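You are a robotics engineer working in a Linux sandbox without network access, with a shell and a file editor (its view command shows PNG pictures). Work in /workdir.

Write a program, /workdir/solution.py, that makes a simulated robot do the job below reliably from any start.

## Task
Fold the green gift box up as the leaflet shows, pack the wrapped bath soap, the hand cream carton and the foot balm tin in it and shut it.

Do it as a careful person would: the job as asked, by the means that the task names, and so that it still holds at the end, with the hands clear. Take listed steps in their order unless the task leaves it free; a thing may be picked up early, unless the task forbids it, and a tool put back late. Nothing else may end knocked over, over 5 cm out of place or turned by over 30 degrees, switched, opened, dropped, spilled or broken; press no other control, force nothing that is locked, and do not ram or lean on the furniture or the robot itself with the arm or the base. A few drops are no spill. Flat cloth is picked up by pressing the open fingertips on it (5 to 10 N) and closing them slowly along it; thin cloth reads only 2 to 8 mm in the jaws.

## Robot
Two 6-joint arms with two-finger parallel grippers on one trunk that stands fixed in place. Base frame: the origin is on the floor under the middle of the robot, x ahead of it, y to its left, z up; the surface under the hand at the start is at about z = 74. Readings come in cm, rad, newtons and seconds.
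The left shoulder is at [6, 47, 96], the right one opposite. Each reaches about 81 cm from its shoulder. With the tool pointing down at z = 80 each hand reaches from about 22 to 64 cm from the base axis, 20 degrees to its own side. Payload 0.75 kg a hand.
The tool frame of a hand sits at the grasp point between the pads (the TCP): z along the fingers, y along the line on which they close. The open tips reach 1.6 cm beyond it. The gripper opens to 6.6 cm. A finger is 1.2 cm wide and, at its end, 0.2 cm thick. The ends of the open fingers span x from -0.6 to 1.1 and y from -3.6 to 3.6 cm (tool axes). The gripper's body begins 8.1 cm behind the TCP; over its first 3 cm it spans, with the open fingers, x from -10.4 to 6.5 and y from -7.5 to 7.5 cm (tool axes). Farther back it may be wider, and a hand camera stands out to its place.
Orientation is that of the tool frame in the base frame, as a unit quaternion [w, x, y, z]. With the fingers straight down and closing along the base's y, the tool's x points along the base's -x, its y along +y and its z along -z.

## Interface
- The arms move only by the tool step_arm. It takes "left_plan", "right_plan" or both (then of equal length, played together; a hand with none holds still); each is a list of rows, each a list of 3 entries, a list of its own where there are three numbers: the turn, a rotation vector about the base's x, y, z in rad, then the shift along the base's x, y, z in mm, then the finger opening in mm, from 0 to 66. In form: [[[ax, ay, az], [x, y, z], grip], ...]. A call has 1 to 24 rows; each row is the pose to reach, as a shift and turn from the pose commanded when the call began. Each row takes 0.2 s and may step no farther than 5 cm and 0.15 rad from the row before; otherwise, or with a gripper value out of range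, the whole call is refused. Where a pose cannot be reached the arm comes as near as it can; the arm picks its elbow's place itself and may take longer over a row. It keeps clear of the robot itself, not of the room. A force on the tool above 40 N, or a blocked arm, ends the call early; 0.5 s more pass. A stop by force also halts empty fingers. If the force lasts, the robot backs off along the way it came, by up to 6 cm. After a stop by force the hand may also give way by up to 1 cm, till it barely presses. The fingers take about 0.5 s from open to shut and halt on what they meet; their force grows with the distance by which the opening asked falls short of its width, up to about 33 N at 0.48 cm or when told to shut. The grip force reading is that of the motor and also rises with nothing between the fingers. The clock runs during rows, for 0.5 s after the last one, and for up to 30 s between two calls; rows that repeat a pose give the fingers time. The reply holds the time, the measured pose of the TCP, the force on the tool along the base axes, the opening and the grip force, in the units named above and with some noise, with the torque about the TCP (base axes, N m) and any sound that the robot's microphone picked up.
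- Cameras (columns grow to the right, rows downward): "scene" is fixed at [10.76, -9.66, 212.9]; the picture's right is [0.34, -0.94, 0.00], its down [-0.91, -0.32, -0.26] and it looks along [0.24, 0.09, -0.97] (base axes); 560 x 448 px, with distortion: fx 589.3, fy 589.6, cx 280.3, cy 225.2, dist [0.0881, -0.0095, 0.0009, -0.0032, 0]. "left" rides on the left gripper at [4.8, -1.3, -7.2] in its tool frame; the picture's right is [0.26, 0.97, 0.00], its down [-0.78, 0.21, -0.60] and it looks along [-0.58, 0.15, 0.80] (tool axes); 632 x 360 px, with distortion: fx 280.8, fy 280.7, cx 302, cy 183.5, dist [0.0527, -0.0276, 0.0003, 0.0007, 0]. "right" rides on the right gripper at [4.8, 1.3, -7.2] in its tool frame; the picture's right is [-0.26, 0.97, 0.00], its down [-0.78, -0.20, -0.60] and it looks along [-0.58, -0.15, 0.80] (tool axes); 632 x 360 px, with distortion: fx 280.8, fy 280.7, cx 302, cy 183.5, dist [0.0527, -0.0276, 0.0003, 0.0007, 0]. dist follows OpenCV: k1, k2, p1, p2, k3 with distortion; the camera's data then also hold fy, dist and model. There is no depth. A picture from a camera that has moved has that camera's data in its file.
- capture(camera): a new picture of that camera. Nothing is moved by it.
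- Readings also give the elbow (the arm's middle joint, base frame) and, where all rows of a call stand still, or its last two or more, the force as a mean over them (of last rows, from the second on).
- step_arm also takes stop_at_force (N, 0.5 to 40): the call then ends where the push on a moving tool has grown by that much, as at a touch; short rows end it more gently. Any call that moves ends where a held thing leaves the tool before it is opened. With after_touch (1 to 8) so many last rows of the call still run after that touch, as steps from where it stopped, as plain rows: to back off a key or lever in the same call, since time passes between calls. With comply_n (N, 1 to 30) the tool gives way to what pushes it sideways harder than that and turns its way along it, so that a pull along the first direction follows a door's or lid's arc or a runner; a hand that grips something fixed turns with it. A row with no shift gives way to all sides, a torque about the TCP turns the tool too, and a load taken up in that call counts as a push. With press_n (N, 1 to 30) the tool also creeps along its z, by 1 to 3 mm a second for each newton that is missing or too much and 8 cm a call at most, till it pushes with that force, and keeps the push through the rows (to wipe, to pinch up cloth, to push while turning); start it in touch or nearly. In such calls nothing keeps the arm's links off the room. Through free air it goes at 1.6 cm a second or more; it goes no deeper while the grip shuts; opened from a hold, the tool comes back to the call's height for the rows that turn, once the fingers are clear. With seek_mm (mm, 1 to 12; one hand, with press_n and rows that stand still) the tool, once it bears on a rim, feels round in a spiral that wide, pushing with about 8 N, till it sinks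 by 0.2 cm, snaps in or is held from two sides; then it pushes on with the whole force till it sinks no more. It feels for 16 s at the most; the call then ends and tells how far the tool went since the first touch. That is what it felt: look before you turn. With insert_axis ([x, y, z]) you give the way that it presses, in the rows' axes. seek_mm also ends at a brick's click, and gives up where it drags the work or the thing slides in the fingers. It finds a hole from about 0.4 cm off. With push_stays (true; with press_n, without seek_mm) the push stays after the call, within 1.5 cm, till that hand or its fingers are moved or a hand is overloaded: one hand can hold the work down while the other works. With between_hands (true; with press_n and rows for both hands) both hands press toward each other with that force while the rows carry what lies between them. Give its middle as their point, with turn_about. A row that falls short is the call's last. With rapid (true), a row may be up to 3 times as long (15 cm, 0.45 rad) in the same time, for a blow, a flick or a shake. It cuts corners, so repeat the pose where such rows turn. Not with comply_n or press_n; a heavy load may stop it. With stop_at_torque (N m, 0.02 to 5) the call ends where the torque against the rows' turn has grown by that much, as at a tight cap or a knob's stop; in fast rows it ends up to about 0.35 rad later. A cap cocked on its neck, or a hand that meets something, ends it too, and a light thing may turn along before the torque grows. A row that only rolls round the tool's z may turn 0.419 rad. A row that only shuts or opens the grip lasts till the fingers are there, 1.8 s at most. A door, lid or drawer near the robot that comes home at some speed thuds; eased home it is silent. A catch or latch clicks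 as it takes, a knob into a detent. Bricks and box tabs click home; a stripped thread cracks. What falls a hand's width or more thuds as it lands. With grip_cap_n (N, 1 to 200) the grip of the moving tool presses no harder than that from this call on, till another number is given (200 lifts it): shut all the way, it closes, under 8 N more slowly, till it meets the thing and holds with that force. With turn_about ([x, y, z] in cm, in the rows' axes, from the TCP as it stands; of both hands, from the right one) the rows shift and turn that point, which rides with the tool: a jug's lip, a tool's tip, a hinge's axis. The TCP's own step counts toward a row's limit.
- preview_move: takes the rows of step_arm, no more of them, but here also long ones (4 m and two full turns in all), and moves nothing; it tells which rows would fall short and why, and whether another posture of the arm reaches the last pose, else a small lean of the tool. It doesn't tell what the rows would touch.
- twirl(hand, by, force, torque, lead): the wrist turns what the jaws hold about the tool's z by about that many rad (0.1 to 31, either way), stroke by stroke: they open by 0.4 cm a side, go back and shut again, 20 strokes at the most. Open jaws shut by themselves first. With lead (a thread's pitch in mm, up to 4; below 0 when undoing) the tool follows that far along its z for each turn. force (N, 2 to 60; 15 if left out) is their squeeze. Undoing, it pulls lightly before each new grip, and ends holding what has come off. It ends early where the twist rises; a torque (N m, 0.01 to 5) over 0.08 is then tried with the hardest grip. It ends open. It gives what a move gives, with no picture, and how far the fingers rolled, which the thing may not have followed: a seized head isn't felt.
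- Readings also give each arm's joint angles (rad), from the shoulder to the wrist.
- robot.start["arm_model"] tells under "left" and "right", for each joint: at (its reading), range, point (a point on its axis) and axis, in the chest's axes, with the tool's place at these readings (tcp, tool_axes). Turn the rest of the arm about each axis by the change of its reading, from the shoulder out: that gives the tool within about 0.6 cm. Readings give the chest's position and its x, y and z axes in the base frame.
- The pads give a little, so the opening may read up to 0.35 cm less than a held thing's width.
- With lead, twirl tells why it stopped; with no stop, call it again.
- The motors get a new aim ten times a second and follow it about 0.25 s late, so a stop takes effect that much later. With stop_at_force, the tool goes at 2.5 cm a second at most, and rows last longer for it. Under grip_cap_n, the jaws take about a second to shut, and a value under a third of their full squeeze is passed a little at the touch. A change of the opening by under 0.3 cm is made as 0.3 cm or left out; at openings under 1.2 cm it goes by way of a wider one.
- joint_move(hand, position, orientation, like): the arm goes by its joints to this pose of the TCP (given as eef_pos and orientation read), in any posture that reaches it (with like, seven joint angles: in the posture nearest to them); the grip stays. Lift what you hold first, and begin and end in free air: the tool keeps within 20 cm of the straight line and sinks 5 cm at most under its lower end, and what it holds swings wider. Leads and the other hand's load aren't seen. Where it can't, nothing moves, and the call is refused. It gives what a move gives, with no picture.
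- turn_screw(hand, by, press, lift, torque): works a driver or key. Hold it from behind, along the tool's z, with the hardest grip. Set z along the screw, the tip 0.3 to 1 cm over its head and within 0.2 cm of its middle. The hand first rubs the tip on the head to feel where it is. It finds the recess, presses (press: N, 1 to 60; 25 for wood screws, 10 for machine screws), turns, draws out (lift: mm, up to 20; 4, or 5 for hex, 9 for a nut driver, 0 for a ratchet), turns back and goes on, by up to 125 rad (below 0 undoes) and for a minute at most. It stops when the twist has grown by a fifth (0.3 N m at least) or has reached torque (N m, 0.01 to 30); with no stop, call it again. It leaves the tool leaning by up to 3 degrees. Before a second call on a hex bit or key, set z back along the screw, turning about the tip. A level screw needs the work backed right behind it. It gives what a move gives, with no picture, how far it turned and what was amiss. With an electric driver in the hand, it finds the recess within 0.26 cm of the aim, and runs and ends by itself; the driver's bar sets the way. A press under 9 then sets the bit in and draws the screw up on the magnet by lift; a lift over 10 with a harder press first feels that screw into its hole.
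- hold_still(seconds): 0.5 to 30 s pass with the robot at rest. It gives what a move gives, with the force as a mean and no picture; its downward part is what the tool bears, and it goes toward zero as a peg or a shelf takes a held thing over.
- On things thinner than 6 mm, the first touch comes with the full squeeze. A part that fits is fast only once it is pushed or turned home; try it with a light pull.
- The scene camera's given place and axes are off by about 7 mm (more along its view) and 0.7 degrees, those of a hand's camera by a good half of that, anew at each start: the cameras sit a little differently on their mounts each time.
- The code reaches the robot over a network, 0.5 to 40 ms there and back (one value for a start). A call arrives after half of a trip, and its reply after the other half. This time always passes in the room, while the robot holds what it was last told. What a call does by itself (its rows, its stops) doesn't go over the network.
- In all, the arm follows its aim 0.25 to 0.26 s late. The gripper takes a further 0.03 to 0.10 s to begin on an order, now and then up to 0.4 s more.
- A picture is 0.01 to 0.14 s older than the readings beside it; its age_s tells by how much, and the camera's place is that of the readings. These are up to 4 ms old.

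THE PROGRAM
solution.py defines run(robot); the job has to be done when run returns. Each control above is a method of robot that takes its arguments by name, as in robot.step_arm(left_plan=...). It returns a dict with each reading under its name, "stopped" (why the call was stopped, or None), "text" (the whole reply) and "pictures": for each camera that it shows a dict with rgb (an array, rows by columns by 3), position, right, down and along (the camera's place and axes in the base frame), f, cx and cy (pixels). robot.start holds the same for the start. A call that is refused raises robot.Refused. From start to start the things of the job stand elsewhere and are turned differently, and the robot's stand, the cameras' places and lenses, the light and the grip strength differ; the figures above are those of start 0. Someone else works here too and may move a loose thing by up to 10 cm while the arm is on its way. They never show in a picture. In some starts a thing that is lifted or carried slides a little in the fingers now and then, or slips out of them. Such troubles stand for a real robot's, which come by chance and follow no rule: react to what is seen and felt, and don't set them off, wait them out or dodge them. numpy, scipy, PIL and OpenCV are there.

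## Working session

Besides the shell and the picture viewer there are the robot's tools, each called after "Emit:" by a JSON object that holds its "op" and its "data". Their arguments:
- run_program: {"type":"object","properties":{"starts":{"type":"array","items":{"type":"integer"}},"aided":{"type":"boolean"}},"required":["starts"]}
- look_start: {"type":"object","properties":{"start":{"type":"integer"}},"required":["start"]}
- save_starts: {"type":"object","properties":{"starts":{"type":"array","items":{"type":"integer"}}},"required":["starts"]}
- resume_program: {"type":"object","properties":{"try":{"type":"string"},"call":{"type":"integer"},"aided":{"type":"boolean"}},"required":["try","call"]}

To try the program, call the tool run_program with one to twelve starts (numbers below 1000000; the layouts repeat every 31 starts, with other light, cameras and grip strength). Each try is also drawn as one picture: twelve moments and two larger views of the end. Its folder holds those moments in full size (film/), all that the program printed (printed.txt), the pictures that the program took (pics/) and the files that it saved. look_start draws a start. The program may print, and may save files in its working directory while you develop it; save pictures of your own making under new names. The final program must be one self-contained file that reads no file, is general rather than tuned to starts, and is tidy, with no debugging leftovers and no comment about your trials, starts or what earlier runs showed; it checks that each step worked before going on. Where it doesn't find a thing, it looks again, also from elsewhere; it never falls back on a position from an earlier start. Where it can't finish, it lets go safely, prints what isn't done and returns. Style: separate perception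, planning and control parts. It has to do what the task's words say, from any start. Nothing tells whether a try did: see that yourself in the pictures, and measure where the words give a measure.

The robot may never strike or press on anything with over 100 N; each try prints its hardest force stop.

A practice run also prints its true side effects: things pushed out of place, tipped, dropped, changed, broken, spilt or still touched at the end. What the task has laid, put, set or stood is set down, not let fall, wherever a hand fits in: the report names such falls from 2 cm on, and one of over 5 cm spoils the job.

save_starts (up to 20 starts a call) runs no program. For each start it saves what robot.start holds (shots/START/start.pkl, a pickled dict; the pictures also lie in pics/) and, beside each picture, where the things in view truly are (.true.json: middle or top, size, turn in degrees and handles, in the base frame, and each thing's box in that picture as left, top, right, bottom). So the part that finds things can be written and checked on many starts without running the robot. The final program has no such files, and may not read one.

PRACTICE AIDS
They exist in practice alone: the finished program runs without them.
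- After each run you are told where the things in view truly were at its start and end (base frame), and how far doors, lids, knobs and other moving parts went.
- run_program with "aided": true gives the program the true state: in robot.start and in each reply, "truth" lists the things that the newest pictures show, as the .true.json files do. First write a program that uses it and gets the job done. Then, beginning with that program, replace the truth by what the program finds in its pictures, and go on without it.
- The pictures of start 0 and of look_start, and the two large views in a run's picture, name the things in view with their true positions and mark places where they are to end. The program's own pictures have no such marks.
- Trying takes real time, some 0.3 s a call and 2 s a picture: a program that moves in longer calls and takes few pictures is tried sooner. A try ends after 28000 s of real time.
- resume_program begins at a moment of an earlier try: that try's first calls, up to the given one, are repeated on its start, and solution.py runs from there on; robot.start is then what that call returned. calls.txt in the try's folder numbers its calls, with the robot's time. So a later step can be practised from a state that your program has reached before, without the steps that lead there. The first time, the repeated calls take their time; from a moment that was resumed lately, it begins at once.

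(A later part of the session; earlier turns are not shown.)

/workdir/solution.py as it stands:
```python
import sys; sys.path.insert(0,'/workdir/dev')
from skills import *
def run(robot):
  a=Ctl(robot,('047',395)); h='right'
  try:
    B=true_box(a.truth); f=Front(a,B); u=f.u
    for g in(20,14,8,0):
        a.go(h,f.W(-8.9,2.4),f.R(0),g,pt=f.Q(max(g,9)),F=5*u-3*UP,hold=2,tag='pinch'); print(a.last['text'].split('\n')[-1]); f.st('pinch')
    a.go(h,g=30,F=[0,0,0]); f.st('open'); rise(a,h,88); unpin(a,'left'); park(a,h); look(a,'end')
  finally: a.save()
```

```bash
cd /workdir; wc -l dev/*.py solution.py; cat dev/lib.py dev/ctl.py
```

```text
  155 dev/ctl.py
  116 dev/lib.py
   48 dev/model.py
  209 dev/skills.py
   21 dev/view.py
   68 dev/vis.py
   10 solution.py
  627 total
import numpy as np, cv2, pickle, os, json
from scipy.spatial.transform import Rotation as Rot
np.set_printoptions(precision=2,suppress=True,linewidth=200)
H=('left','right')
def Rq(q): return Rot.from_quat([q[1],q[2],q[3],q[0]]).as_matrix()
def qR(R):
    q=Rot.from_matrix(R).as_quat(); return [float(q[3]),float(q[0]),float(q[1]),float(q[2])]
def rot(ax,deg): return Rot.from_euler(ax,deg,degrees=True).as_matrix()
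def rv(R): return Rot.from_matrix(R).as_rotvec()
def Rv(w): return Rot.from_rotvec(w).as_matrix()
def unit(v): v=np.array(v,float); return v/np.linalg.norm(v)
DOWN=np.diag([-1.,1,-1])
def frame(z,y):
    z=unit(z); y=np.array(y,float); y=unit(y-z*(y@z)); return np.c_[np.cross(y,z),y,z]
SH={'left':np.array([6,47,96.]),'right':np.array([6,-47,96.])}
L1=np.hypot(30,6); L2=30.; L3=20.; OFF=np.arctan2(6,30)
LO=np.array([-3.054,-1.815,0.035,-3.054,-1.8326,-3.054]); HI=np.array([3.054,1.2217,3.1067,3.054,2.199,3.054])
def Rx(a): c,s=np.cos(a),np.sin(a); return np.array([[1,0,0],[0,c,-s],[0,s,c]])
def Ry(a): c,s=np.cos(a),np.sin(a); return np.array([[c,0,s],[0,1,0],[-s,0,c]])
def Rz(a): c,s=np.cos(a),np.sin(a); return np.array([[c,-s,0],[s,c,0],[0,0,1]])
def fk(h,q,full=False):
    m=-1 if h=='left' else 1
    R=Rz(m*q[0]); e=SH[h]+R@Ry(q[1]+OFF)@[0,0,L1]
    Rf=R@Ry(q[1]+q[2]); w=e+Rf@[0,0,L2]
    Rt=Rf@Rz(m*q[3])@Ry(q[4])@Rz(m*q[5])
    p=w+Rt[:,2]*L3
    return (p,Rt,e,w) if full else (p,Rt)
def ik(h,p,R,flip=False):
    m=-1 if h=='left' else 1
    w=np.array(p)-R[:,2]*L3-SH[h]; d=np.linalg.norm(w)
    if d>L1+L2-1e-6: return None
    a=np.arctan2(w[1],w[0]); t=np.arctan2(np.hypot(w[0],w[1]),w[2])
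    u=t-np.arccos((L1*L1+d*d-L2*L2)/(2*L1*d)); f=t+np.arccos((L2*L2+d*d-L1*L1)/(2*L2*d))
    M=(Rz(a)@Ry(f)).T@R
    b=np.arccos(np.clip(M[2,2],-1,1)); s=-1 if flip else 1
    return np.array([m*a,u-OFF,f-u+OFF,m*np.arctan2(s*M[1,2],s*M[0,2]),s*b,m*np.arctan2(s*M[2,1],-s*M[2,0])])
def margin(h,p,R):
    q=ik(h,p,R)
    if q is None: return -1
    return min((q-LO).min(),(HI-q).min(),q[2]-OFF-0.15)
def q6(r,h): return np.delete(np.array(r[h+'_joint angles']),2)
def proj(c,P):
    P=np.atleast_2d(P)-c['position']; X=np.c_[P@c['right'],P@c['down'],P@c['along']]
    x=X[:,0]/X[:,2]; y=X[:,1]/X[:,2]; k1,k2,p1,p2,k3=c['dist']; r2=x*x+y*y; k=1+k1*r2+k2*r2*r2+k3*r2**3
    return np.c_[c['cx']+c['f']*(x*k+2*p1*x*y+p2*(r2+2*x*x)),c['cy']+c['fy']*(y*k+p1*(r2+2*y*y)+2*p2*x*y)]
class A:
    def __init__(s,robot,resume=None):
        s.r=robot; s.last=robot.start; s.n=0; s.log=[]
        s.p={h:np.array(s.last[h+'_eef_pos'],float) for h in H}
        s.R={h:Rq(s.last[h+'_orientation']) for h in H}
        s.g={'left':66,'right':66}; s.truth={}; s.states={}
        if resume:
            st=pickle.load(open(f'/workdir/runs/{resume[0]}/states.pkl','rb'))
            s.p,s.R,s.g,s.truth,s.last=st[resume[1]]; s.n=resume[1]; s.states={k:v for k,v in st.items() if k<=s.n}
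        else: s.note(robot.start,0)
    def note(s,r,inc=1):
        s.n+=inc
        for t in r.get('truth',[]): s.truth[t['name'].replace('green gift box ','')]=t
        s.states[s.n]=pickle.loads(pickle.dumps((s.p,s.R,s.g,s.truth,{k:v for k,v in s.last.items() if k!='pictures'})))
    def save(s):
        pickle.dump(s.states,open('states.pkl','wb')); pickle.dump(s.log,open('log.pkl','wb'))
    def pos(s,h): return np.array(s.last[h+'_eef_pos'])
    def ori(s,h): return Rq(s.last[h+'_orientation'])
    def path(s,plans,v=3.0,w=0.14,hold=0,quiet=False,**kw):
        """plans: hand -> list of (p,R,g); equal length"""
        rows={h:[] for h in plans}; cur={h:(s.p[h],s.R[h],s.g[h]) for h in plans}
        for k in range(len(next(iter(plans.values())))):
            nx={}
            for h in plans:
                p,R,g=plans[h][k]; nx[h]=(cur[h][0] if p is None else np.array(p,float),cur[h][1] if R is None else R,cur[h][2] if g is None else g)
            n=int(max(max(np.linalg.norm(nx[h][0]-cur[h][0])/v,np.linalg.norm(rv(nx[h][1]@cur[h][1].T))/w) for h in plans)-1e-9)+1
            for h in plans:
                a,b=cur[h],nx[h]; ww=rv(b[1]@a[1].T)
                for i in range(1,n+1): rows[h].append((a[0]+(b[0]-a[0])*i/n,Rv(ww*i/n)@a[1],b[2]))
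            cur=nx
        for h in plans:
            rows[h]+=[rows[h][-1]]*hold
            mm=min(margin(h,r[0],r[1]) for r in rows[h])
            if mm<0: print('!! IK margin',h,mm)
        N=len(next(iter(rows.values())))
        for i in range(0,N,24):
            arg={h+'_plan':[[[float(x) for x in rv(R@s.R[h].T)],[float(x) for x in (p-s.p[h])*10],float(g)] for p,R,g in rows[h][i:i+24]] for h in plans}
            s.last=s.r.step_arm(**arg,**kw)
            for h in plans: s.p[h],s.R[h],s.g[h]=rows[h][i:i+24][-1]
            extra=[l for l in s.last['text'].split('\n') if not l.startswith(('t:','left_','right_','chest','left joints','right joints'))]
            if s.last['stopped']:
                for h in plans: s.p[h]=s.pos(h); s.R[h]=s.ori(h)
            s.note(s.last)
            if not quiet or extra:
                for h in plans: print(f"#{s.n} {h[0]} cmd{s.p[h]} d{s.pos(h)-s.p[h]} r{np.degrees(rv(s.ori(h)@s.R[h].T)).round(1)} F{s.last[h+'_wrist_force']} g{s.last[h+'_finger_gap']}",s.last['stopped'] or '',extra or '')
            if s.last['stopped']: break
        return s.last
    def go(s,h,p=None,R=None,g=None,**kw): return s.path({h:[(p,R,g)]},**kw)
    def cap(s,cam,tag=''):
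        r=s.r.capture(camera=cam); s.note(r); pic=r['pictures'][cam]
        s.log.append(dict(tag=tag,n=s.n,cam=cam,pic=pic,last={k:v for k,v in s.last.items() if k not in('pictures','truth')},cmd=(dict(s.p),dict(s.R)),truth=dict(s.truth)))
        return pic
    def angles(s):
        return {k:t['now'] for k,t in s.truth.items() if 'now' in t and abs(t['now'])>0.5}
def boxpose(T):
    """true pose of a flat blank from a truth dict"""
    b=T['green gift box']; c=np.array(b['centre'],float); a=np.radians(b['yaw'])
    ref={'left side':(-9.65,0),'right side':(9.65,0),'front wall':(0,-8.65),'back wall':(0,8.65)}
    return c,a
def rectify(pic,c,a,ext=(-18,18,-24,38),s=20,z=74.25):
    xs=np.arange(ext[0],ext[1],1/s); ys=np.arange(ext[2],ext[3],1/s)
    X,Y=np.meshgrid(xs[::-1],ys[::-1],indexing='ij')
    P=np.c_[X.ravel(),Y.ravel(),0*X.ravel()]@Rz(a).T+[c[0],c[1],z]
    uv=proj(pic,P).astype(np.float32).reshape(*X.shape,2)
    d=(P-pic['position']); bad=((d@pic['along'])/np.linalg.norm(d,axis=1)<0.55).reshape(X.shape); uv[bad]=-10
    return cv2.remap(pic['rgb'],uv[...,0],uv[...,1],cv2.INTER_CUBIC)
def _jm(s,h,p,R):
    q=ik(h,p,R); s.last=s.r.joint_move(hand=h,position=[float(x) for x in p],orientation=qR(R),like=[float(x) for x in np.insert(q,2,0)])
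    s.p[h]=np.array(p,float); s.R[h]=R; s.note(s.last)
    print(f"#{s.n} jm {h[0]} d{s.pos(h)-s.p[h]} r{np.degrees(rv(s.ori(h)@s.R[h].T)).round(1)}")
A.jm=_jm
from lib import *
from vis import *
SAG=np.radians([0,-1.5,-0.42,0,-0.1,0]); BAND=np.radians([0.2,0.72,0.35,0.05,0.1,0.15])
TIPZ=1.6; TIPX=0.33
def tip(side,g):
    """fingertip (pad side, middle) in tool axes; side +1/-1/0"""
    return np.array([TIPX,side*g/20,TIPZ])
STIFF=np.array([90,286,215,60,90,15.])
def wind(h,q,F):
    """joint deflection that makes the fingertip exert F"""
    if not F.any(): return np.zeros(6)
    t=lambda q:(lambda p,R:p+R[:,2]*TIPZ)(*fk(h,q)); p=t(q)
    return np.array([(t(q+d)-p)@F/1e-5/100 for d in np.eye(6)*1e-5])/STIFF
class Ctl:
    KEYS=('cmd','goal','g','off','bias','dir','mount','truth','last','n','mem','F')
    def __init__(s,robot,resume=None):
        s.r=robot; s.F={h:np.zeros(3) for h in H}; s.log=[]; s.states={}; s.trace=[]
        if resume:
            import glob
            d=sorted(glob.glob(f'/workdir/runs/{resume[0]}*'))[0]
            st=pickle.load(open(d+'/states.pkl','rb'))
            for k,v in pickle.loads(st[resume[1]]).items(): setattr(s,k,v)
            s.states={k:v for k,v in st.items() if k<=s.n}
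            s.last=robot.start
            for t in robot.start.get('truth',[]): s.truth[t['name'].replace('green gift box ','')]=t
            return
        s.last=robot.start; s.n=0; s.truth={}; s.mem={}
        s.off={h:np.zeros(6) for h in H}; s.bias={h:np.zeros(6) for h in H}; s.dir={h:np.zeros(6) for h in H}
        s.mount=dict(MOUNT); s.g={h:66 for h in H}
        s.goal={h:s.pose(h) for h in H}; s.cmd={h:fk(h,s.qread(h)+SAG) for h in H}
        s.note(robot.start,0)
    def note(s,r,inc=1):
        s.n+=inc
        for t in r.get('truth',[]): s.truth[t['name'].replace('green gift box ','')]=dict(t,n=s.n)
        s.snap()
    def snap(s):
        d={k:getattr(s,k) for k in s.KEYS}; d['last']={k:v for k,v in s.last.items() if k not in('pictures','truth')}; s.states[s.n]=pickle.dumps(d)
    def save(s):
        s.snap(); pickle.dump(s.states,open('states.pkl','wb')); pickle.dump(s.log,open('log.pkl','wb')); pickle.dump(s.trace,open('trace.pkl','wb'))
    def qread(s,h):
        q=ik(h,np.array(s.last[h+'_eef_pos']),Rq(s.last[h+'_orientation'])); q0=q6(s.last,h)
        return q if q is not None and np.abs(q-q0).max()<0.03 else q0
    def pose(s,h): return fk(h,s.qread(h)+s.off[h])
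    def at(s,h,pt): p,R=s.pose(h); return p+R@pt
    def force(s,h): return np.array(s.last.get(h+'_mean force',s.last[h+'_wrist_force']))
    def jm(s,h,p,R):
        q=ik(h,p,R)-s.off[h]+SAG; pc,Rc=fk(h,q)
        s.last=s.r.joint_move(hand=h,position=[float(x) for x in pc],orientation=qR(Rc),like=[float(x) for x in np.insert(q,2,0)])
        s.cmd[h]=(pc,Rc); s.goal[h]=(np.array(p,float),R); s.bias[h][:]=0; s.dir[h][:]=0; s.note(s.last)
    def path(s,plans,v=3.0,w=0.12,hold=1,quiet=True,tag='',joint=False,df=5.,**kw):
        """plans: hand -> list of (p,R,g,F[,pt]); None keeps; pt is the tool point that moves straight to p"""
        rows={h:[] for h in plans}; cur={h:(*s.goal[h],s.g[h],s.F[h]) for h in plans}
        for k in range(len(next(iter(plans.values())))):
            nx={}; pts={}
            for h in plans:
                p,R,g,F,pt=(tuple(plans[h][k])+(None,None))[:5]; c=cur[h]; pt=pts[h]=np.zeros(3) if pt is None else pt; R=c[1] if R is None else R
                nx[h]=((c[0]+c[1]@pt if p is None else np.array(p,float))-R@pt,R,c[2] if g is None else g,c[3] if F is None else np.array(F,float))
            n=int(max(max(np.linalg.norm(nx[h][0]-cur[h][0])/v,np.linalg.norm(rv(nx[h][1]@cur[h][1].T))/w,np.linalg.norm(nx[h][3]-cur[h][3])/df) for h in plans)-1e-9)+1
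            if joint:
                for h in plans: s.bias[h][:]=0
                Q={h:(ik(h,*cur[h][:2]),ik(h,*nx[h][:2])) for h in plans}
                for h in plans:
                    if Q[h][1] is None: s.save(); raise RuntimeError(f'unreachable {h} {nx[h][0]}')
                    F=[fk(h,Q[h][0]+(Q[h][1]-Q[h][0])*t) for t in np.linspace(0,1,21)]
                    n=max(n,int(max(max(np.linalg.norm(a[0]-b[0])/v,np.linalg.norm(rv(a[1]@b[1].T))/w) for a,b in zip(F,F[1:]))*20)+1)
            for h in plans:
                a,b=cur[h],nx[h]; ww=rv(b[1]@a[1].T); pt=pts[h]
                for i in range(1,n+1):
                    t=i/n; R=Rv(ww*t)@a[1]; p=(a[0]+a[1]@pt)*(1-t)+(b[0]+b[1]@pt)*t-R@pt
                    if joint: p,R=fk(h,Q[h][0]+(Q[h][1]-Q[h][0])*t)
                    rows[h].append((p,R,b[2],a[3]*(1-t)+b[3]*t))
            cur=nx
        cm={h:[] for h in plans}
        for h in plans:
            rows[h]+=[rows[h][-1]]*hold; q0=ik(h,*s.goal[h]); q0=q0+wind(h,q0,s.F[h])
            for p,R,g,F in rows[h]:
                q=ik(h,p,R)
                if q is None or margin(h,p,R)<-0.01: s.save(); raise RuntimeError(f'unreachable {h} {p} {q}')
                wd=wind(h,q,F); q=q+wd; s.dir[h]=np.where(np.abs(wd)>BAND*0.7,np.sign(wd),np.clip(s.dir[h]+(q-q0)/0.002,-1,1)); q0=q
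                cm[h].append(fk(h,q-s.off[h]+SAG+s.bias[h]+BAND*s.dir[h]))
        while True:
            prev={h:[s.cmd[h]]+cm[h] for h in plans}
            bad=[i for i in range(len(cm[h])) if any(np.linalg.norm(prev[h][i+1][0]-prev[h][i][0])>4.9 or np.linalg.norm(rv(prev[h][i+1][1]@prev[h][i][1].T))>0.147 for h in plans)]
            if not bad: break
            for i in bad[::-1]:
                for h in plans: A,B=prev[h][i:i+2]; cm[h].insert(i,((A[0]+B[0])/2,Rv(rv(B[1]@A[1].T)/2)@A[1])); rows[h].insert(i,rows[h][i])
        N=len(next(iter(rows.values())))
        for i in range(0,N,24):
            arg={h+'_plan':[[[float(x) for x in rv(R@s.cmd[h][1].T)],[float(x) for x in (p-s.cmd[h][0])*10],float(r[2])] for (p,R),r in zip(cm[h][i:i+24],rows[h][i:i+24])] for h in plans}
            s.last=s.r.step_arm(**arg,**kw)
            for h in plans: s.cmd[h]=cm[h][i:i+24][-1]; r=rows[h][i:i+24][-1]; s.goal[h]=r[:2]; s.g[h]=r[2]; s.F[h]=r[3]
            extra=[l for l in s.last['text'].split('\n') if not l.startswith(('t:','left_','right_','chest','left joints','right joints','stops so'))]
            if s.last['stopped'] or 'out of reach' in s.last['text']:
                for h in plans: s.cmd[h]=fk(h,s.qread(h)+SAG); s.goal[h]=s.pose(h); s.bias[h][:]=0; s.F[h]=np.zeros(3)
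            s.note(s.last)
            for h in plans: s.trace.append((s.n,h,ik(h,*s.cmd[h]),s.qread(h),s.dir[h].copy(),s.force(h)))
            if (not quiet and i+24>=N) or extra:
                for h in plans:
                    p,R=s.pose(h); print(f"#{s.n} {tag} {h[0]} d{p-s.goal[h][0]} r{np.degrees(rv(R@s.goal[h][1].T)).round(1)} F{s.force(h).round(0)} g{s.last[h+'_finger_gap']}/{s.last[h+'_grasp_force']}",[e[:90] for e in extra] or '')
            if s.last['stopped']: break
        return s.last
    def go(s,h,p=None,R=None,g=None,pt=None,F=None,**kw):
        if 'tag' in kw: kw.setdefault('quiet',False)
        return s.path({h:[(p,R,g,F,pt)]},**kw)
    def settle(s,h,tol=0.12,tries=3):
        for i in range(tries):
            if np.linalg.norm(s.pose(h)[0]-s.goal[h][0])<tol: return
            e=ik(h,*s.goal[h])-s.off[h]-s.qread(h); s.bias[h]=np.clip(s.bias[h]+e,-0.025,0.025)
            d=np.where(np.abs(e)>0.0015,np.sign(e),s.dir[h]); s.dir[h]=d
            s.go(h,quiet=True)
    def cap(s,cam,tag=''):
        r=s.r.capture(camera=cam); s.note(r); pic=r['pictures'][cam]
        e=dict(tag=tag,n=s.n,cam=cam,pic=pic,q={h:s.qread(h) for h in H},off=dict(s.off),mount=dict(s.mount),last={k:v for k,v in s.last.items() if k not in('pictures','truth')},truth=dict(s.truth))
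        s.log.append(e); return e
    def angles(s):
        return ' '.join(f"{''.join(w[0] for w in k.split())}={t['now']:.0f}{'' if t['n']==s.n else '?'}" for k,t in sorted(s.truth.items()) if 'now' in t and abs(t['now'])>0.5)
    def see(s,cam='scene',tag=''):
        s.cap(cam,tag); b=s.truth['green gift box']; print(f'  #{s.n} {tag}:',s.angles(),'| box',b['centre'],b['yaw'],b['tilt'])
    def calibrate(s,h,c,ang,n=6):
        """dev calibration against the true blank"""
        sg=-1 if h=='left' else 1; E=[]; best=[]
        base=np.degrees(np.arctan2(*(c-SH[h])[1::-1]))
        for yaw,tx,ty,z in [(0,0,10,97),(50,-25,0,92),(-50,25,0,92),(-80*sg,-20*sg,-10,90),(20*sg,20*sg,-20,95),(-30*sg,0,-30,90)][:n]:
            R=rot('z',base)@rot('y',ty)@rot('x',tx)@rot('z',yaw)@DOWN; d=R@unit([-0.33,0,0.94]); t=np.r_[c[:2],74]+d*(z+7-74)/d[2]; p=t-R@[4.8,0,-7.2]
            for k in range(40):
                if margin(h,p,R)>0.12: break
                p=p+unit((SH[h]-p)*[1,1,0])
            (s.jm if not E else lambda *a:s.go(*a,quiet=True,hold=2,joint=True))(h,p,R); E.append(s.cap(h,'cal'))
        m=calib_mount(h,[e['pic'] for e in E]); s.mount[h]=m[:2]; off=np.zeros(6)
        for it in range(2):
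            D=[]
            for e in E:
                p,R=fk(h,e['q'][h]+off); r=fit_tool(e['pic'],p,R,m,c,ang,sig=(0.6,0.06) if it==0 else (0.4,0.02))
                if r and r['n']>30: D.append((e['q'][h],p+r['x'][:3],Rv(r['x'][3:])@R,r['sd']))
            def res(z):
                o=[z/np.radians([1.5,0.7,0.7,3,1,3])*0.3]
                for q,p,R,sd in D: a,b=fk(h,q+z); o.append(np.r_[a-p,rv(b@R.T)]/sd)
                return np.concatenate(o)
            r=least_squares(res,off,loss='soft_l1',f_scale=0.5); off=r.x
        s.off[h]=off; s.goal[h]=s.pose(h); print('cal',h,len(D),np.degrees(off),round(r.cost,1),m[0]-MOUNT[h][0]); s.snap()

class Box:
    def __init__(s,c,a): s.c=np.r_[c[:2],74.]; s.a=a; s.R=Rz(a)
    def P(s,x,y,z=0): return s.c+s.R@[x,y,z]
    def D(s,x,y,z=0): return s.R@[x,y,z]
def aim(h,p,z,y,pt=np.zeros(3),pref=None):
    """tool frame with fingers along z, closing along +-y: the better reachable sign"""
    best=None
    for sg in ((1,-1) if pref is None else (pref,)):
        R=frame(z,sg*np.array(y)); q=ik(h,p-R@pt,R); sc=-9 if q is None else -abs(q[5])
        if best is None or sc>best[0]: best=(sc,R,sg)
    return best[1],best[2]
def lean(d,deg):
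    """fingers point down and by deg toward d"""
    return unit(d)*np.sin(np.radians(deg))-np.array([0,0,np.cos(np.radians(deg))])
```

```bash
cd /workdir; cat dev/model.py dev/skills.py; cat solution.py
```

```text
from lib import *
TABLE=74.; MID=0.14
def _sym(pts): return pts+[(-x,y) for x,y in pts[::-1]]
def _mir(pts): return [(-x,y) for x,y in pts[::-1]]
_side=[(9.65,-8.32),(14.95,-8.32),(14.95,8.32),(9.65,8.32)]
_ear=[(10,8.32),(14.75,8.32),(14.75,12.4),(13.75,14.2),(10,14.2)]
_earf=[(x,-y) for x,y in _ear[::-1]]
_wing=[(9.15,14.5),(10,14.8),(11,15.3),(12,16.6),(13,18.3),(13.55,19.5),(13.55,28.1),(9.15,29.7)]
# name: parent, point on the crease, outward direction, outline (anticlockwise)
PANELS={
 'floor':(None,(0,0),(0,0),_sym([(9.65,-8.65),(9.65,8.65)])),
 'right side':('floor',(9.65,0),(1,0),_side),'left side':('floor',(-9.65,0),(-1,0),_mir(_side)),
 'right back ear':('right side',(12.3,8.32),(0,1),_ear),'left back ear':('left side',(-12.3,8.32),(0,1),_mir(_ear)),
 'right front ear':('right side',(12.3,-8.32),(0,-1),_earf),'left front ear':('left side',(-12.3,-8.32),(0,-1),_mir(_earf)),
 'front wall':('floor',(0,-8.65),(0,-1),_sym([(9.65,-13.96),(9.65,-8.65)])),
 'wall top':('front wall',(0,-13.96),(0,-1),_sym([(9.2,-14.63),(9.2,-13.96)])),
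 'inner wall':('wall top',(0,-14.63),(0,-1),_sym([(8.75,-19.65),(9.15,-14.63)])),
 'back wall':('floor',(0,8.65),(0,1),_sym([(9.65,8.65),(9.65,13.96)])),
 'lid':('back wall',(0,13.96),(0,1),_sym([(9.15,13.96),(9.15,30.28)])),
 'right lid wing':('lid',(9.15,23.5),(1,0),_wing),'left lid wing':('lid',(-9.15,23.5),(-1,0),_mir(_wing)),
 'lid flap':('lid',(0,30.28),(0,1),_sym([(8.6,30.28),(7.35,34.87)]))}
class Box:
    def __init__(s,c,a,ang=None):
        s.c=np.r_[c[:2],TABLE]; s.a=a; s.R=Rz(a); s.ang={k:0. for k in PANELS}; s.ang.update(ang or {})
    def P(s,x,y,z=0): return s.c+s.R@[x,y,z]
    def D(s,x,y,z=0): return s.R@[x,y,z]
    def L(s,p): return s.R.T@(p-s.c)
    def frames(s):
        F={}
        for k,(par,o,u,_) in PANELS.items():
            if par is None: F[k]=(s.R,s.P(0,0,MID)); continue
            R0,t0=F[par]; R=Rv(np.array([u[1],-u[0],0.])*np.radians(s.ang[k])); o=np.r_[o,0.]
            F[k]=(R0@R,t0+R0@(o-R@o))
        return F
    def on(s,k,x,y,z=0): R,t=s.frames()[k]; return t+R@[x,y,z]
def true_box(T):
    b=T['green gift box']; n=b.get('n'); ang={k:T[k]['now'] for k in PANELS if k in T and 'now' in T[k]}
    B=Box((0,0),0,ang); A=[(0,0)]; C=[b['centre'][:2]]
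    for k in ang:
        if T[k].get('n')!=n or 'wing' in k: continue
        o=np.array(PANELS[k][3]); m=(o.min(0)+o.max(0))/2
        par=PANELS[k][0]
        if par!='floor' and (par not in T or T[par].get('n')!=n): continue
        A.append(B.on(k,*m)[:2]); C.append(T[k]['centre'][:2])
    A=np.array(A);C=np.array(C); a=np.radians(b['yaw'])
    if len(A)>3:
        a2=np.angle(((C-C.mean(0))@[1,1j]*np.conj((A-A.mean(0))@[1,1j])).sum()); a=a+np.clip(a2-a,-0.009,0.009)
    return Box(np.array(b['centre'][:2]),a,ang)
from ctl import *
from model import *
UP=np.array([0,0,1.])
def look(a,tag='',cam='scene'):
    a.cap(cam,tag); B=true_box(a.truth); print(f'  #{a.n} {tag}:',a.angles(),'| box',B.c[:2],round(np.degrees(B.a),1),a.truth['green gift box']['centre'][2],a.truth['green gift box']['tilt']); return B
def gap(a,h): return a.last[h+'_finger_gap']*10
def rise(a,h,z=86,g=None):
    p=a.goal[h][0]
    if p[2]<z: a.go(h,np.r_[p[:2],z],g=g,quiet=True,hold=0)
def park(a,h):
    rise(a,h,88); s=1 if h=='left' else -1
    a.go(h,[33,s*42,100],rot('z',0)@DOWN,66,joint=True,quiet=True,v=4.5,hold=0)
def touch(a,h,p,pt,F,R=None,g=None,**kw):
    a.go(h,p+1.2*UP,R,g,pt=pt,**kw); a.settle(h)
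    a.path({h:[(p,None,None,None,pt),(p,None,None,-F*UP,pt)]},v=0.6,**kw)
def drag(a,h,B,B2,at=(0,0),press=8):
    p=B.P(*at,0.3); d=unit((p-SH[h])*[1,1,0]); far=max(np.linalg.norm((b.P(*at)-SH[h])[:2]) for b in(B,B2)); L=np.clip((far-52)*2.2,0,40)
    R,_=aim(h,p,lean(d,L),np.cross(UP,d)); t=tip(0,0)
    a.go(h,p+8*UP,R,66,pt=t,joint=True); touch(a,h,p,t,press)
    p0=a.at(h,t); T=B2.R@B.R.T; want=B2.P(*B.L(p0)); m=(want-p0)*[1,1,0]
    a.go(h,want,T@R,pt=t,F=-press*UP+unit(m)*press*0.5,v=1.2,w=0.04,tag='drag')
    a.go(h,a.at(h,t)+UP*1.5,pt=t,F=[0,0,0],v=1,hold=0); rise(a,h)
class Fold:
    def __init__(s,a,h,B,name,along,r,dbg=True):
        s.a,s.h,s.name,s.r,s.along,s.dbg=a,h,name,r,along,dbg; s.set(B)
        _,s.sg=aim(h,s.O+3*s.u,-UP,s.u)
    def set(s,B):
        _,o,u,_=PANELS[s.name]; s.B=B; s.O=B.P(*o)+B.D(abs(u[1]),abs(u[0]))*s.along; s.u=B.D(*u); s.th=np.radians(B.ang[s.name])
    def R(s,l): return frame(lean(s.u,l),s.sg*s.u)
    def P(s,g): return tip(-s.sg,g)
    def st(s,tag):
        if not s.dbg: return
        a,h=s.a,s.h; g=gap(a,h); p,R=a.pose(h); gf=a.last[h+'_grasp_force']; F=a.force(h); a.cap(h,tag); b=true_box(a.truth); Ob=b.P(*PANELS[s.name][1])
        print('   ',a.n,tag,a.truth[s.name]['now'],*[np.array([(p+R@tip(k,g)-Ob)@s.u,(p+R@tip(k,g))[2]-74]) for k in(-s.sg,s.sg)],round(g),gf,F.round(),b.c[:2],round(np.degrees(b.a),1))
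    def look(s): s.set(look(s.a,s.name,s.h))
    def come(s): s.a.go(s.h,s.O-0.7*s.u+9*UP,s.R(0),66,pt=s.P(66),joint=True)
    def lift(s,tilt=42,dmax=2.6,press=16,cap=10):
        a,h,u,r,th,P=s.a,s.h,s.u,s.r,s.th,s.P; l0=-2.5 if th<0.1 else 3.
        d=min(6.6-r*np.cos(th)-0.55,dmax if th>0.15 else 1.0)
        touch(a,h,s.O-d*u+0.3*UP,P(66),press,R=s.R(l0),g=66,grip_cap_n=200 if th<0.1 else cap)
        if th<0.1: a.mem.setdefault('zb',{})[h]=a.at(h,tip(s.sg,66))[2]-74
        g=(d+r*np.cos(th))*10
        a.go(h,g=g-3,hold=2); s.st('shut'); g=gap(a,h); q=a.at(h,P(g)); hh=r*np.sin(th)-(d+r*np.cos(th))*np.sin(np.radians(l0))*(l0>0)
        d=np.clip(g/10-r*np.cos(th)-0.1,0.2,3.5); rows=[(q,None,g-15,None,P(g-2))]*3
        for l in np.linspace(l0,tilt,15):
            k=min((hh+d*np.sin(np.radians(l)))/r,0.85); g=min(g,(d*np.cos(np.radians(l))+r*np.sqrt(1-k*k))*10)
            rows.append((q,s.R(l),max(g-15,0),-press*UP-2*u,P(g-3)))
        a.path({h:rows},hold=2,grip_cap_n=cap); s.st('tilt'); g=gap(a,h); q=a.at(h,P(g))
        a.path({h:[(q,s.R(10),None,-8*UP,P(g+4)),(q+0.7*UP,None,None,[0,0,0],P(g+4)),(None,None,66)]},hold=0,df=8,w=0.1,v=2); s.look()
    def grip(s,tilt=43,press=10,wait=2):
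        a,h,u,r,th,P=s.a,s.h,s.u,s.r,s.th,s.P; d=0.5
        touch(a,h,s.O-d*u+0.3*UP,P(66),press,R=s.R(2),g=66,grip_cap_n=30); q=a.at(h,P(66))
        g0=(d+r*np.cos(th))*10+5
        a.path({h:[(q,None,x,None,P(x+3)) for x in np.r_[np.arange(60,g0,-6.),np.arange(g0,0,-4.),0]]},hold=2); s.st('shut')
        q=a.at(h,P(gap(a,h)))
        a.go(h,q,s.R(tilt),pt=P(3),F=-press*UP,w=0.08,hold=1)
        if wait: a.last=a.r.hold_still(seconds=wait); a.note(a.last)
        s.st('tilt'); q=a.at(h,P(3))
        a.path({h:[(q,s.R(0),None,-3*UP,P(3)),(q+0.8*UP,None,None,[0,0,0],P(3)),(None,None,40)]},hold=0); s.look()
    def over(s,end=160,wait=2,depth=1.3):
        a,h,u,r,th=s.a,s.h,s.u,s.r,s.th; k=r-depth; zb=a.mem['zb'][h]; C=tip(0,0); Q=lambda g:tip(s.sg,g)
        E=lambda t,n=0:s.O+(k*np.cos(t)+n*np.sin(t))*u+(k*np.sin(t)-n*np.cos(t)+0.14+zb)*UP
        top=E(np.pi/2); x=r*np.cos(th)*0.5
        a.go(h,top+x*u,s.R(0),45,pt=C); a.settle(h)
        a.path({h:[(top+x*u,None,20,None,C),(top,None,0,None,C),(top,None,0,-3*UP,C)]},hold=3,grip_cap_n=200); s.st('shut')
        F=lambda t:(-UP-0.25*u)*np.interp(np.degrees(t),[90,135,165],[6,15,22])*s.r/4.4*0+(-UP-0.25*u)*np.interp(np.degrees(t),[90,135,165],[6,14,19])
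        e=np.radians(min(end,136))
        a.path({h:[(E(t),s.R(min(np.degrees(t)-88,47)),0,F(t),C) for t in np.linspace(1.62,e,12)]},hold=1); s.st('arc')
        ang=lambda:180-np.degrees(np.arcsin(np.clip((a.at(h,Q(gap(a,h)))[2]-74-zb-0.26)/k,0,1)))
        if end>137:
            a.go(h,None,None,12,pt=Q(3),hold=1); q=a.at(h,Q(12)); o=(q-E(e,0.14))*[1,1,0]; s.st('loose')
            a.path({h:[(E(t,0.14)+o,None,12,F(t),Q(12)) for t in np.linspace(e,np.radians(end),6)]},hold=1)
            for i in range(4):
                print('   est',ang(),a.force(h))
                if ang()>end-2 or np.linalg.norm(a.force(h))>32: break
                a.go(h,F=a.F[h]+(-UP-0.25*u)*min((end-ang())*0.5,5),hold=1)
        if wait: a.last=a.r.hold_still(seconds=wait); a.note(a.last)
        s.st('end'); g=12 if end>137 else 0; o=(a.at(h,C)-E(np.radians(end)))*[1,1,0]*0
        a.path({h:[(E(t),s.R(min(np.degrees(t)-90,47)),g,F(t)*(t-1.57)/(np.radians(end)-1.57),C) for t in np.linspace(np.radians(end),1.57,10)]+[(None,None,40)]},hold=1); s.look()

def zb(a,h): return a.mem['zb'].get(h,0.)
def carry(a,h,B,c,yaw=0,name='left side',along=4):
    B2=Box(c,np.radians(yaw)); sx=1 if 'right' in name else -1; C=tip(0,0); l=min(B.ang[name],90)-90
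    p=B.on(name,sx*(9.65+3.8),along)+zb(a,h)*UP; u=B.D(sx,0); R,_=aim(h,p,lean(u,l),u)
    a.go(h,p+5*UP,R,30,pt=C,joint=True); a.go(h,p,pt=C,v=1.5); a.settle(h); a.go(h,g=0,hold=2,grip_cap_n=200)
    p=B2.P(*B.L(a.at(h,C))); R=B2.R@B.R.T@a.pose(h)[1]
    a.go(h,p+0.3*UP,R,pt=C,v=1.5,w=0.06); a.go(h,p,pt=C); a.settle(h); a.go(h,g=30); rise(a,h,86); return look(a,'carried',h)
def pin(a,h,B,x,y,N=22,L=35,z=0.3):
    p=B.P(x,y,z+zb(a,h)); d=B.D(0,1 if h=='right' else -1); d=unit(d+0.6*unit((p-SH[h])*[1,1,0])); C=tip(0,0)
    R=frame(lean(d,L),np.cross(UP,d)); R=R if R[2,0]<0 else frame(lean(d,L),-np.cross(UP,d))
    a.go(h,p+8*UP,R,0,pt=C,joint=True); touch(a,h,p,C,N); print('  pin',h,B.L(a.at(h,C)),a.force(h))
def unpin(a,h):
    C=tip(0,0); a.go(h,F=[0,0,0],hold=0); a.go(h,a.at(h,C)+9*UP,pt=C,hold=0)
def ear(a,h,B,name,end=162,k=3.9,depth=1.7,wait=0):
    sx=1 if 'right' in name else -1; sy=1 if 'back' in name else -1; C=tip(0,0)
    z=5.1+0.14-depth+zb(a,h); O=B.P(sx*9.65,sy*8.32,z); th=np.radians(B.ang[name])
    D=lambda t:B.D(-sx*np.sin(t),sy*np.cos(t)); Nn=lambda t:B.D(sx*np.cos(t),sy*np.sin(t)); e=np.radians(end); best=None
    for L in (0,5,10,15):
      for sg in (1,-1):
        R=lambda t,sg=sg,L=L:frame(lean((O-SH[h])*[1,1,0],L),sg*Nn(t))
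        ts=np.linspace(th,e,12); m=min(margin(h,O+k*D(t)-R(t)@C,R(t)) for t in ts)
        if m>0.03 and np.abs(np.diff([ik(h,O+k*D(t)-R(t)@C,R(t))[5] for t in ts])).max()<1:
            sc=min(m,0.3)+0.1*min(-R(t)[0,0] for t in ts)
            if best is None or sc>best[0]: best=(sc,R,L)
      if best: break
    R=best[1]; p=B.on(name,sx*(9.65+5.1-depth/2),sy*(8.32+k)); p[2]=O[2]
    def st(tag): a.cap(h,tag); b=true_box(a.truth); print('   ',a.n,tag,a.angles(),b.L(a.at(h,C)),gap(a,h),a.force(h).round(),b.c[:2],round(np.degrees(b.a),1))
    a.go(h,p+4*UP,R(th),30,pt=C,joint=True); a.go(h,p,pt=C,v=1.5); a.settle(h)
    a.go(h,O+k*D(th),None,0,pt=C,hold=2,grip_cap_n=200)
    a.path({h:[(O+k*D(t),R(t),0,None,C) for t in np.arange(th,e,0.11)]+[(O+k*D(e),R(e),0,None,C)]},hold=2)
    if wait: a.last=a.r.hold_still(seconds=wait); a.note(a.last)
    st('end')
    a.path({h:[(O+k*D(t),R(t),0,None,C) for t in np.linspace(e,1.57,12)]+[(None,None,25),(O+k*D(1.57)+4*UP,None,25,None,C)]})
    return look(a,name,h)
def balls(h,p,R,g):
    y=g/20; m=-1 if h=='left' else 1
    S=[(-0.2,k,-8.5,2.4) for k in(-5.8,-2,2,5.8)]+[(-8.7,0,-11.6,3.5),(-4.5,0,-12,2),(4.9,1.3*m,-8.2,1.7),(-0.6,0,-12,3.6),(-0.6,0,-16,3.6),(0,0,-20.5,3.4)]
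    for k in(-1,1): S+=[(-0.2,k*(y+1.6),-5,2.8),(0,k*(y+0.9),-1.9,1.7),(0.3,k*(y+0.3),0.6,0.9)]
    S=np.array(S); P=p+S[:,:3]@R.T; _,_,e,w=fk(h,ik(h,p,R),True)
    return np.vstack([np.c_[P,S[:,3]]]+[np.r_[w+(e-w)*t,3.2] for t in(0.15,0.3,0.45)])
def apart(A,B): return (np.linalg.norm(A[:,None,:3]-B[None,:,:3],axis=2)-A[:,None,3]-B[None,:,3]).min()
def reach(a,h,p,R,pt=np.zeros(3)):
    q=ik(h,p-R@pt,R)
    if q is None: return -1
    q=q-a.off[h]+SAG; return min((q-LO).min(),(HI-q).min()-0.015,q[2]-OFF-0.15)
def pin(a,h,B,spots,avoid,N=22):
    C=tip(0,0); best=None; o='left' if h=='right' else 'right'; A=np.vstack([balls(o,*x) for x in avoid])
    for x,y in spots:
      p=B.P(x,y,0.3+zb(a,h))
      for az in(-20,0,20):
        d=rot('z',az)@B.D(0,1 if h=='right' else -1)
        for L in(20,30):
          for roll in range(0,360,45):
            R=frame(lean(d,L),np.cross(UP,d))@rot('z',roll)
            if reach(a,h,p,R,C)<0.08 or reach(a,h,p+8*UP,R,C)<0.05: continue
            S=balls(h,p-R@C,R,0); far=np.linalg.norm(S[:,:3]-p,axis=1)>4; l=np.array([B.L(x) for x in S[far,:3]]); r=S[far,3]
            walls=np.where((np.abs(l[:,1])<10.5+r)&(np.abs(l[:,0])>3.5-r),5.6,0.5)
            if (l[:,2]-r*0.75-walls).min()<0 or (S[:,0]-S[:,3])[S[:,2]<90].min()<18: continue
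            sc=min(apart(S,A),4)-0.1*abs(x)-0.002*abs(az)-0.1*abs(ik(h,p-R@C,R)[5])
            if best is None or sc>best[0]: best=(sc,p,R,(x,y,az,L,roll,round(apart(S,A),1)))
    _,p,R,info=best
    a.go(h,p+8*UP,R,0,pt=C,joint=True); touch(a,h,p,C,N); print('  pin',h,info,B.L(a.at(h,C)),a.force(h))
def wait(a,t): a.last=a.r.hold_still(seconds=t); a.note(a.last)
def shift(a,h,name,c,yaw,z=0):
    t=a.truth[name]; C=tip(0,0); p=np.r_[t['centre'][:2],74.45]; d=rot('z',t['yaw']+90)[:,0]; q=np.r_[c,74.45+z]
    if 'tin' in name: d=rot('z',yaw+90)[:,0]
    best=None
    for L in(0,10,20,30):
      for sg in(1,-1):
        for k in(0,180):
          R=frame(lean(np.cross(UP,d)*np.sign(np.cross(UP,d)@(p-SH[h])),L),sg*d); R2=rot('z',(yaw+k-t['yaw'])*('tin' not in name))@R
          m=min(reach(a,h,p,R,C),reach(a,h,q,R2,C),reach(a,h,q+8*UP,R2,C),0.3)
          if m>0.04:
            sc=m-0.05*abs(ik(h,p,R)[5]-ik(h,q,R2)[5])
            if best is None or sc>best[0]: best=(sc,R,R2)
      if best: break
    _,R,R2=best
    a.go(h,p+9*UP,R,66,pt=C,joint=True); a.go(h,p+2.5*UP,pt=C); a.settle(h); a.go(h,p,pt=C,v=1); a.go(h,g=0,grip_cap_n=12,hold=5,tag='grasp')
    a.go(h,p+9*UP,pt=C,hold=0); a.go(h,q+8*UP,R2,pt=C,joint=True); a.go(h,q+1.5*UP,pt=C); a.settle(h); a.go(h,q,pt=C,v=0.7); a.go(h,g=min(gap(a,h)+14,66)); a.go(h,q+9*UP,pt=C,hold=0,grip_cap_n=200)
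class Front:
    def __init__(s,a,B,X=0):
        s.a,s.B,s.X,s.h=a,B,X,'right'; s.u=B.D(0,1); _,s.sg=aim(s.h,B.P(X,-10,3),lean(s.u,30),s.u); s.z=a.mem.get('zf',0.1)
    def R(s,l): return frame(lean(s.u,l),s.sg*s.u)
    def Q(s,g): return tip(-s.sg,g)
    def P(s,g): return tip(s.sg,g)
    def W(s,y,k): return s.B.P(s.X,y,k+s.z)
    def st(s,tag):
        a,h=s.a,s.h; a.cap(h,tag); b=true_box(a.truth); T=a.truth; g=gap(a,h)
        print('   ',a.n,tag,[round(T[k]['now']) for k in('front wall','wall top','inner wall','left side','right side','left front ear','right front ear')],b.L(a.at(h,s.Q(g)))[1:].round(1),b.L(a.at(h,s.P(g)))[1:].round(1),round(g),a.last[h+'_grasp_force'],a.force(h).round(),b.c[:2],round(np.degrees(b.a),1))
    def lift(s):
        a,h,u,Q,W=s.a,s.h,s.u,s.Q,s.W
        p=W(-20.6,0); a.go(h,p+6*UP,s.R(20),66,pt=Q(66),joint=True); touch(a,h,p,Q(66),4); s.z=a.mem['zf']=a.at(h,Q(66))[2]-74
        a.go(h,W(-19.55,0),pt=Q(66),F=-2*UP+8*u,v=0.4,df=2)
        def arc(t):
            t=np.radians(t); y,k=-14.3-5.3*np.cos(t),5.3*np.sin(t); d=unit([-8.65-y,-k*0.7])
            return (W(y,k),None,None,s.B.D(0,*d)*9,Q(66))
        a.path({h:[arc(t) for t in np.r_[np.arange(2,26,2.5),np.arange(27,59,3)]]},hold=5); s.st('arc')
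        a.path({h:[(None,None,None,[0,0,0]),(W(-21,3),None,None,None,Q(66)),(W(-21.5,1.5),s.R(42),45,None,Q(45)),(W(-20.5,0.2),None,None,None,Q(45))]}); a.settle(h); s.st('low')
    def take(s):
        a,h,u,Q,W=s.a,s.h,s.u,s.Q,s.W
        a.path({h:[(W(-18.6,0.25),None,None,None,Q(45)),(W(-17.1,3),None,None,4*UP+2*u,Q(45))]},v=0.6)
        a.path({h:[(W(-17.1,3.2),None,g,None,Q(g+2)) for g in (36,27,18,9,0)]},hold=3,grip_cap_n=200); s.st('grip')
    def crease(s):
        a,h,u=s.a,s.h,s.u
        def pt(fw,be,r):
            d=lambda t:np.array([-np.cos(np.radians(t)),np.sin(np.radians(t))]); return np.array([-8.65,0.14])+5.3*d(fw)+0.67*d(fw+be/2)+r*d(fw+be)
        def held(fw,be,Fy,Fz): return (s.W(*pt(fw,be,3.6)),s.R(np.clip(90-fw-be,-20,42)),0,Fy*u-Fz*UP,tip(0,0))
        def via(f,K,tag,n=7,**kw):
            K=np.array(K,float)
            for k0,k1 in zip(K,K[1:]):
                a.path({h:[f(*(k0+(k1-k0)*t)) for t in np.linspace(1/n,1,n)]},**kw); s.st(tag)
        via(held,[(15,30,2,-3),(8,60,6,2),(3,90,8,3)],'held',hold=2)
        def fork(be,Fy,Fz):
            t=np.radians(be); return (s.W(*(pt(0,be,3.6)+0.14*np.array([-np.sin(t),-np.cos(t)]))),s.R(0),22,Fy*u-Fz*UP,s.Q(22))
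        via(fork,[(93,8,3),(120,8,6),(140,6,9)],'fork',hold=1); wait(a,2)
        via(fork,[(140,6,9),(88,1,0)],'back')
        a.path({h:[(s.W(*pt(0,88,3.6)),s.R(0),0,[0,0,0],tip(0,0))]},hold=3)
        via(held,[(0,88,0,0),(25,75,2,-5),(55,58,4,-5),(25,75,0,0)],'raise',hold=1)
        a.go(h,g=40); a.go(h,a.goal[h][0]-4*a.goal[h][1][:,2]); s.st('free')
    def roll(s):
        a,h,u,P,Q,W=s.a,s.h,s.u,s.P,s.Q,s.W
        def pose(y,k,L,g,Fy,Fz): return (W(y,k),s.R(L),g,Fy*u-Fz*UP,Q(g))
        a.path({h:[pose(-21,9,40,48,0,0),pose(-18.5,2,56,48,0,0)]}); a.settle(h)
        K=np.array([(-18.5,2,56,48,0,0),(-14.5,2,56,48,2,0),(-11.6,3,56,48,5,-2),(-9.1,4.2,52,52,9,0),(-9.1,3.8,30,48,7,4),(-9.05,3.3,15,41,4,11),(-9,2.8,5,27,4,10),(-8.9,2.5,0,12,6,8)])
        for k0,k1 in zip(K,K[1:]):
            a.path({h:[pose(*(k0+(k1-k0)*t)) for t in np.linspace(0.2,1,5)]},grip_cap_n=200); s.st('roll')
            if a.last['stopped'] or a.truth['front wall']['now']>95: return
        a.go(h,g=0,hold=3,tag='shut'); s.st('shut')
        a.go(h,W(-8.32,2.3),pt=tip(0,0),F=8*u-20*UP,tag='in'); s.st('in')
import sys; sys.path.insert(0,'/workdir/dev')
from skills import *
def run(robot):
  a=Ctl(robot,('047',395)); h='right'
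  try:
    B=true_box(a.truth); f=Front(a,B); u=f.u
    for g in(20,14,8,0):
        a.go(h,f.W(-8.9,2.4),f.R(0),g,pt=f.Q(max(g,9)),F=5*u-3*UP,hold=2,tag='pinch'); print(a.last['text'].split('\n')[-1]); f.st('pinch')
    a.go(h,g=30,F=[0,0,0]); f.st('open'); rise(a,h,88); unpin(a,'left'); park(a,h); look(a,'end')
  finally: a.save()
```

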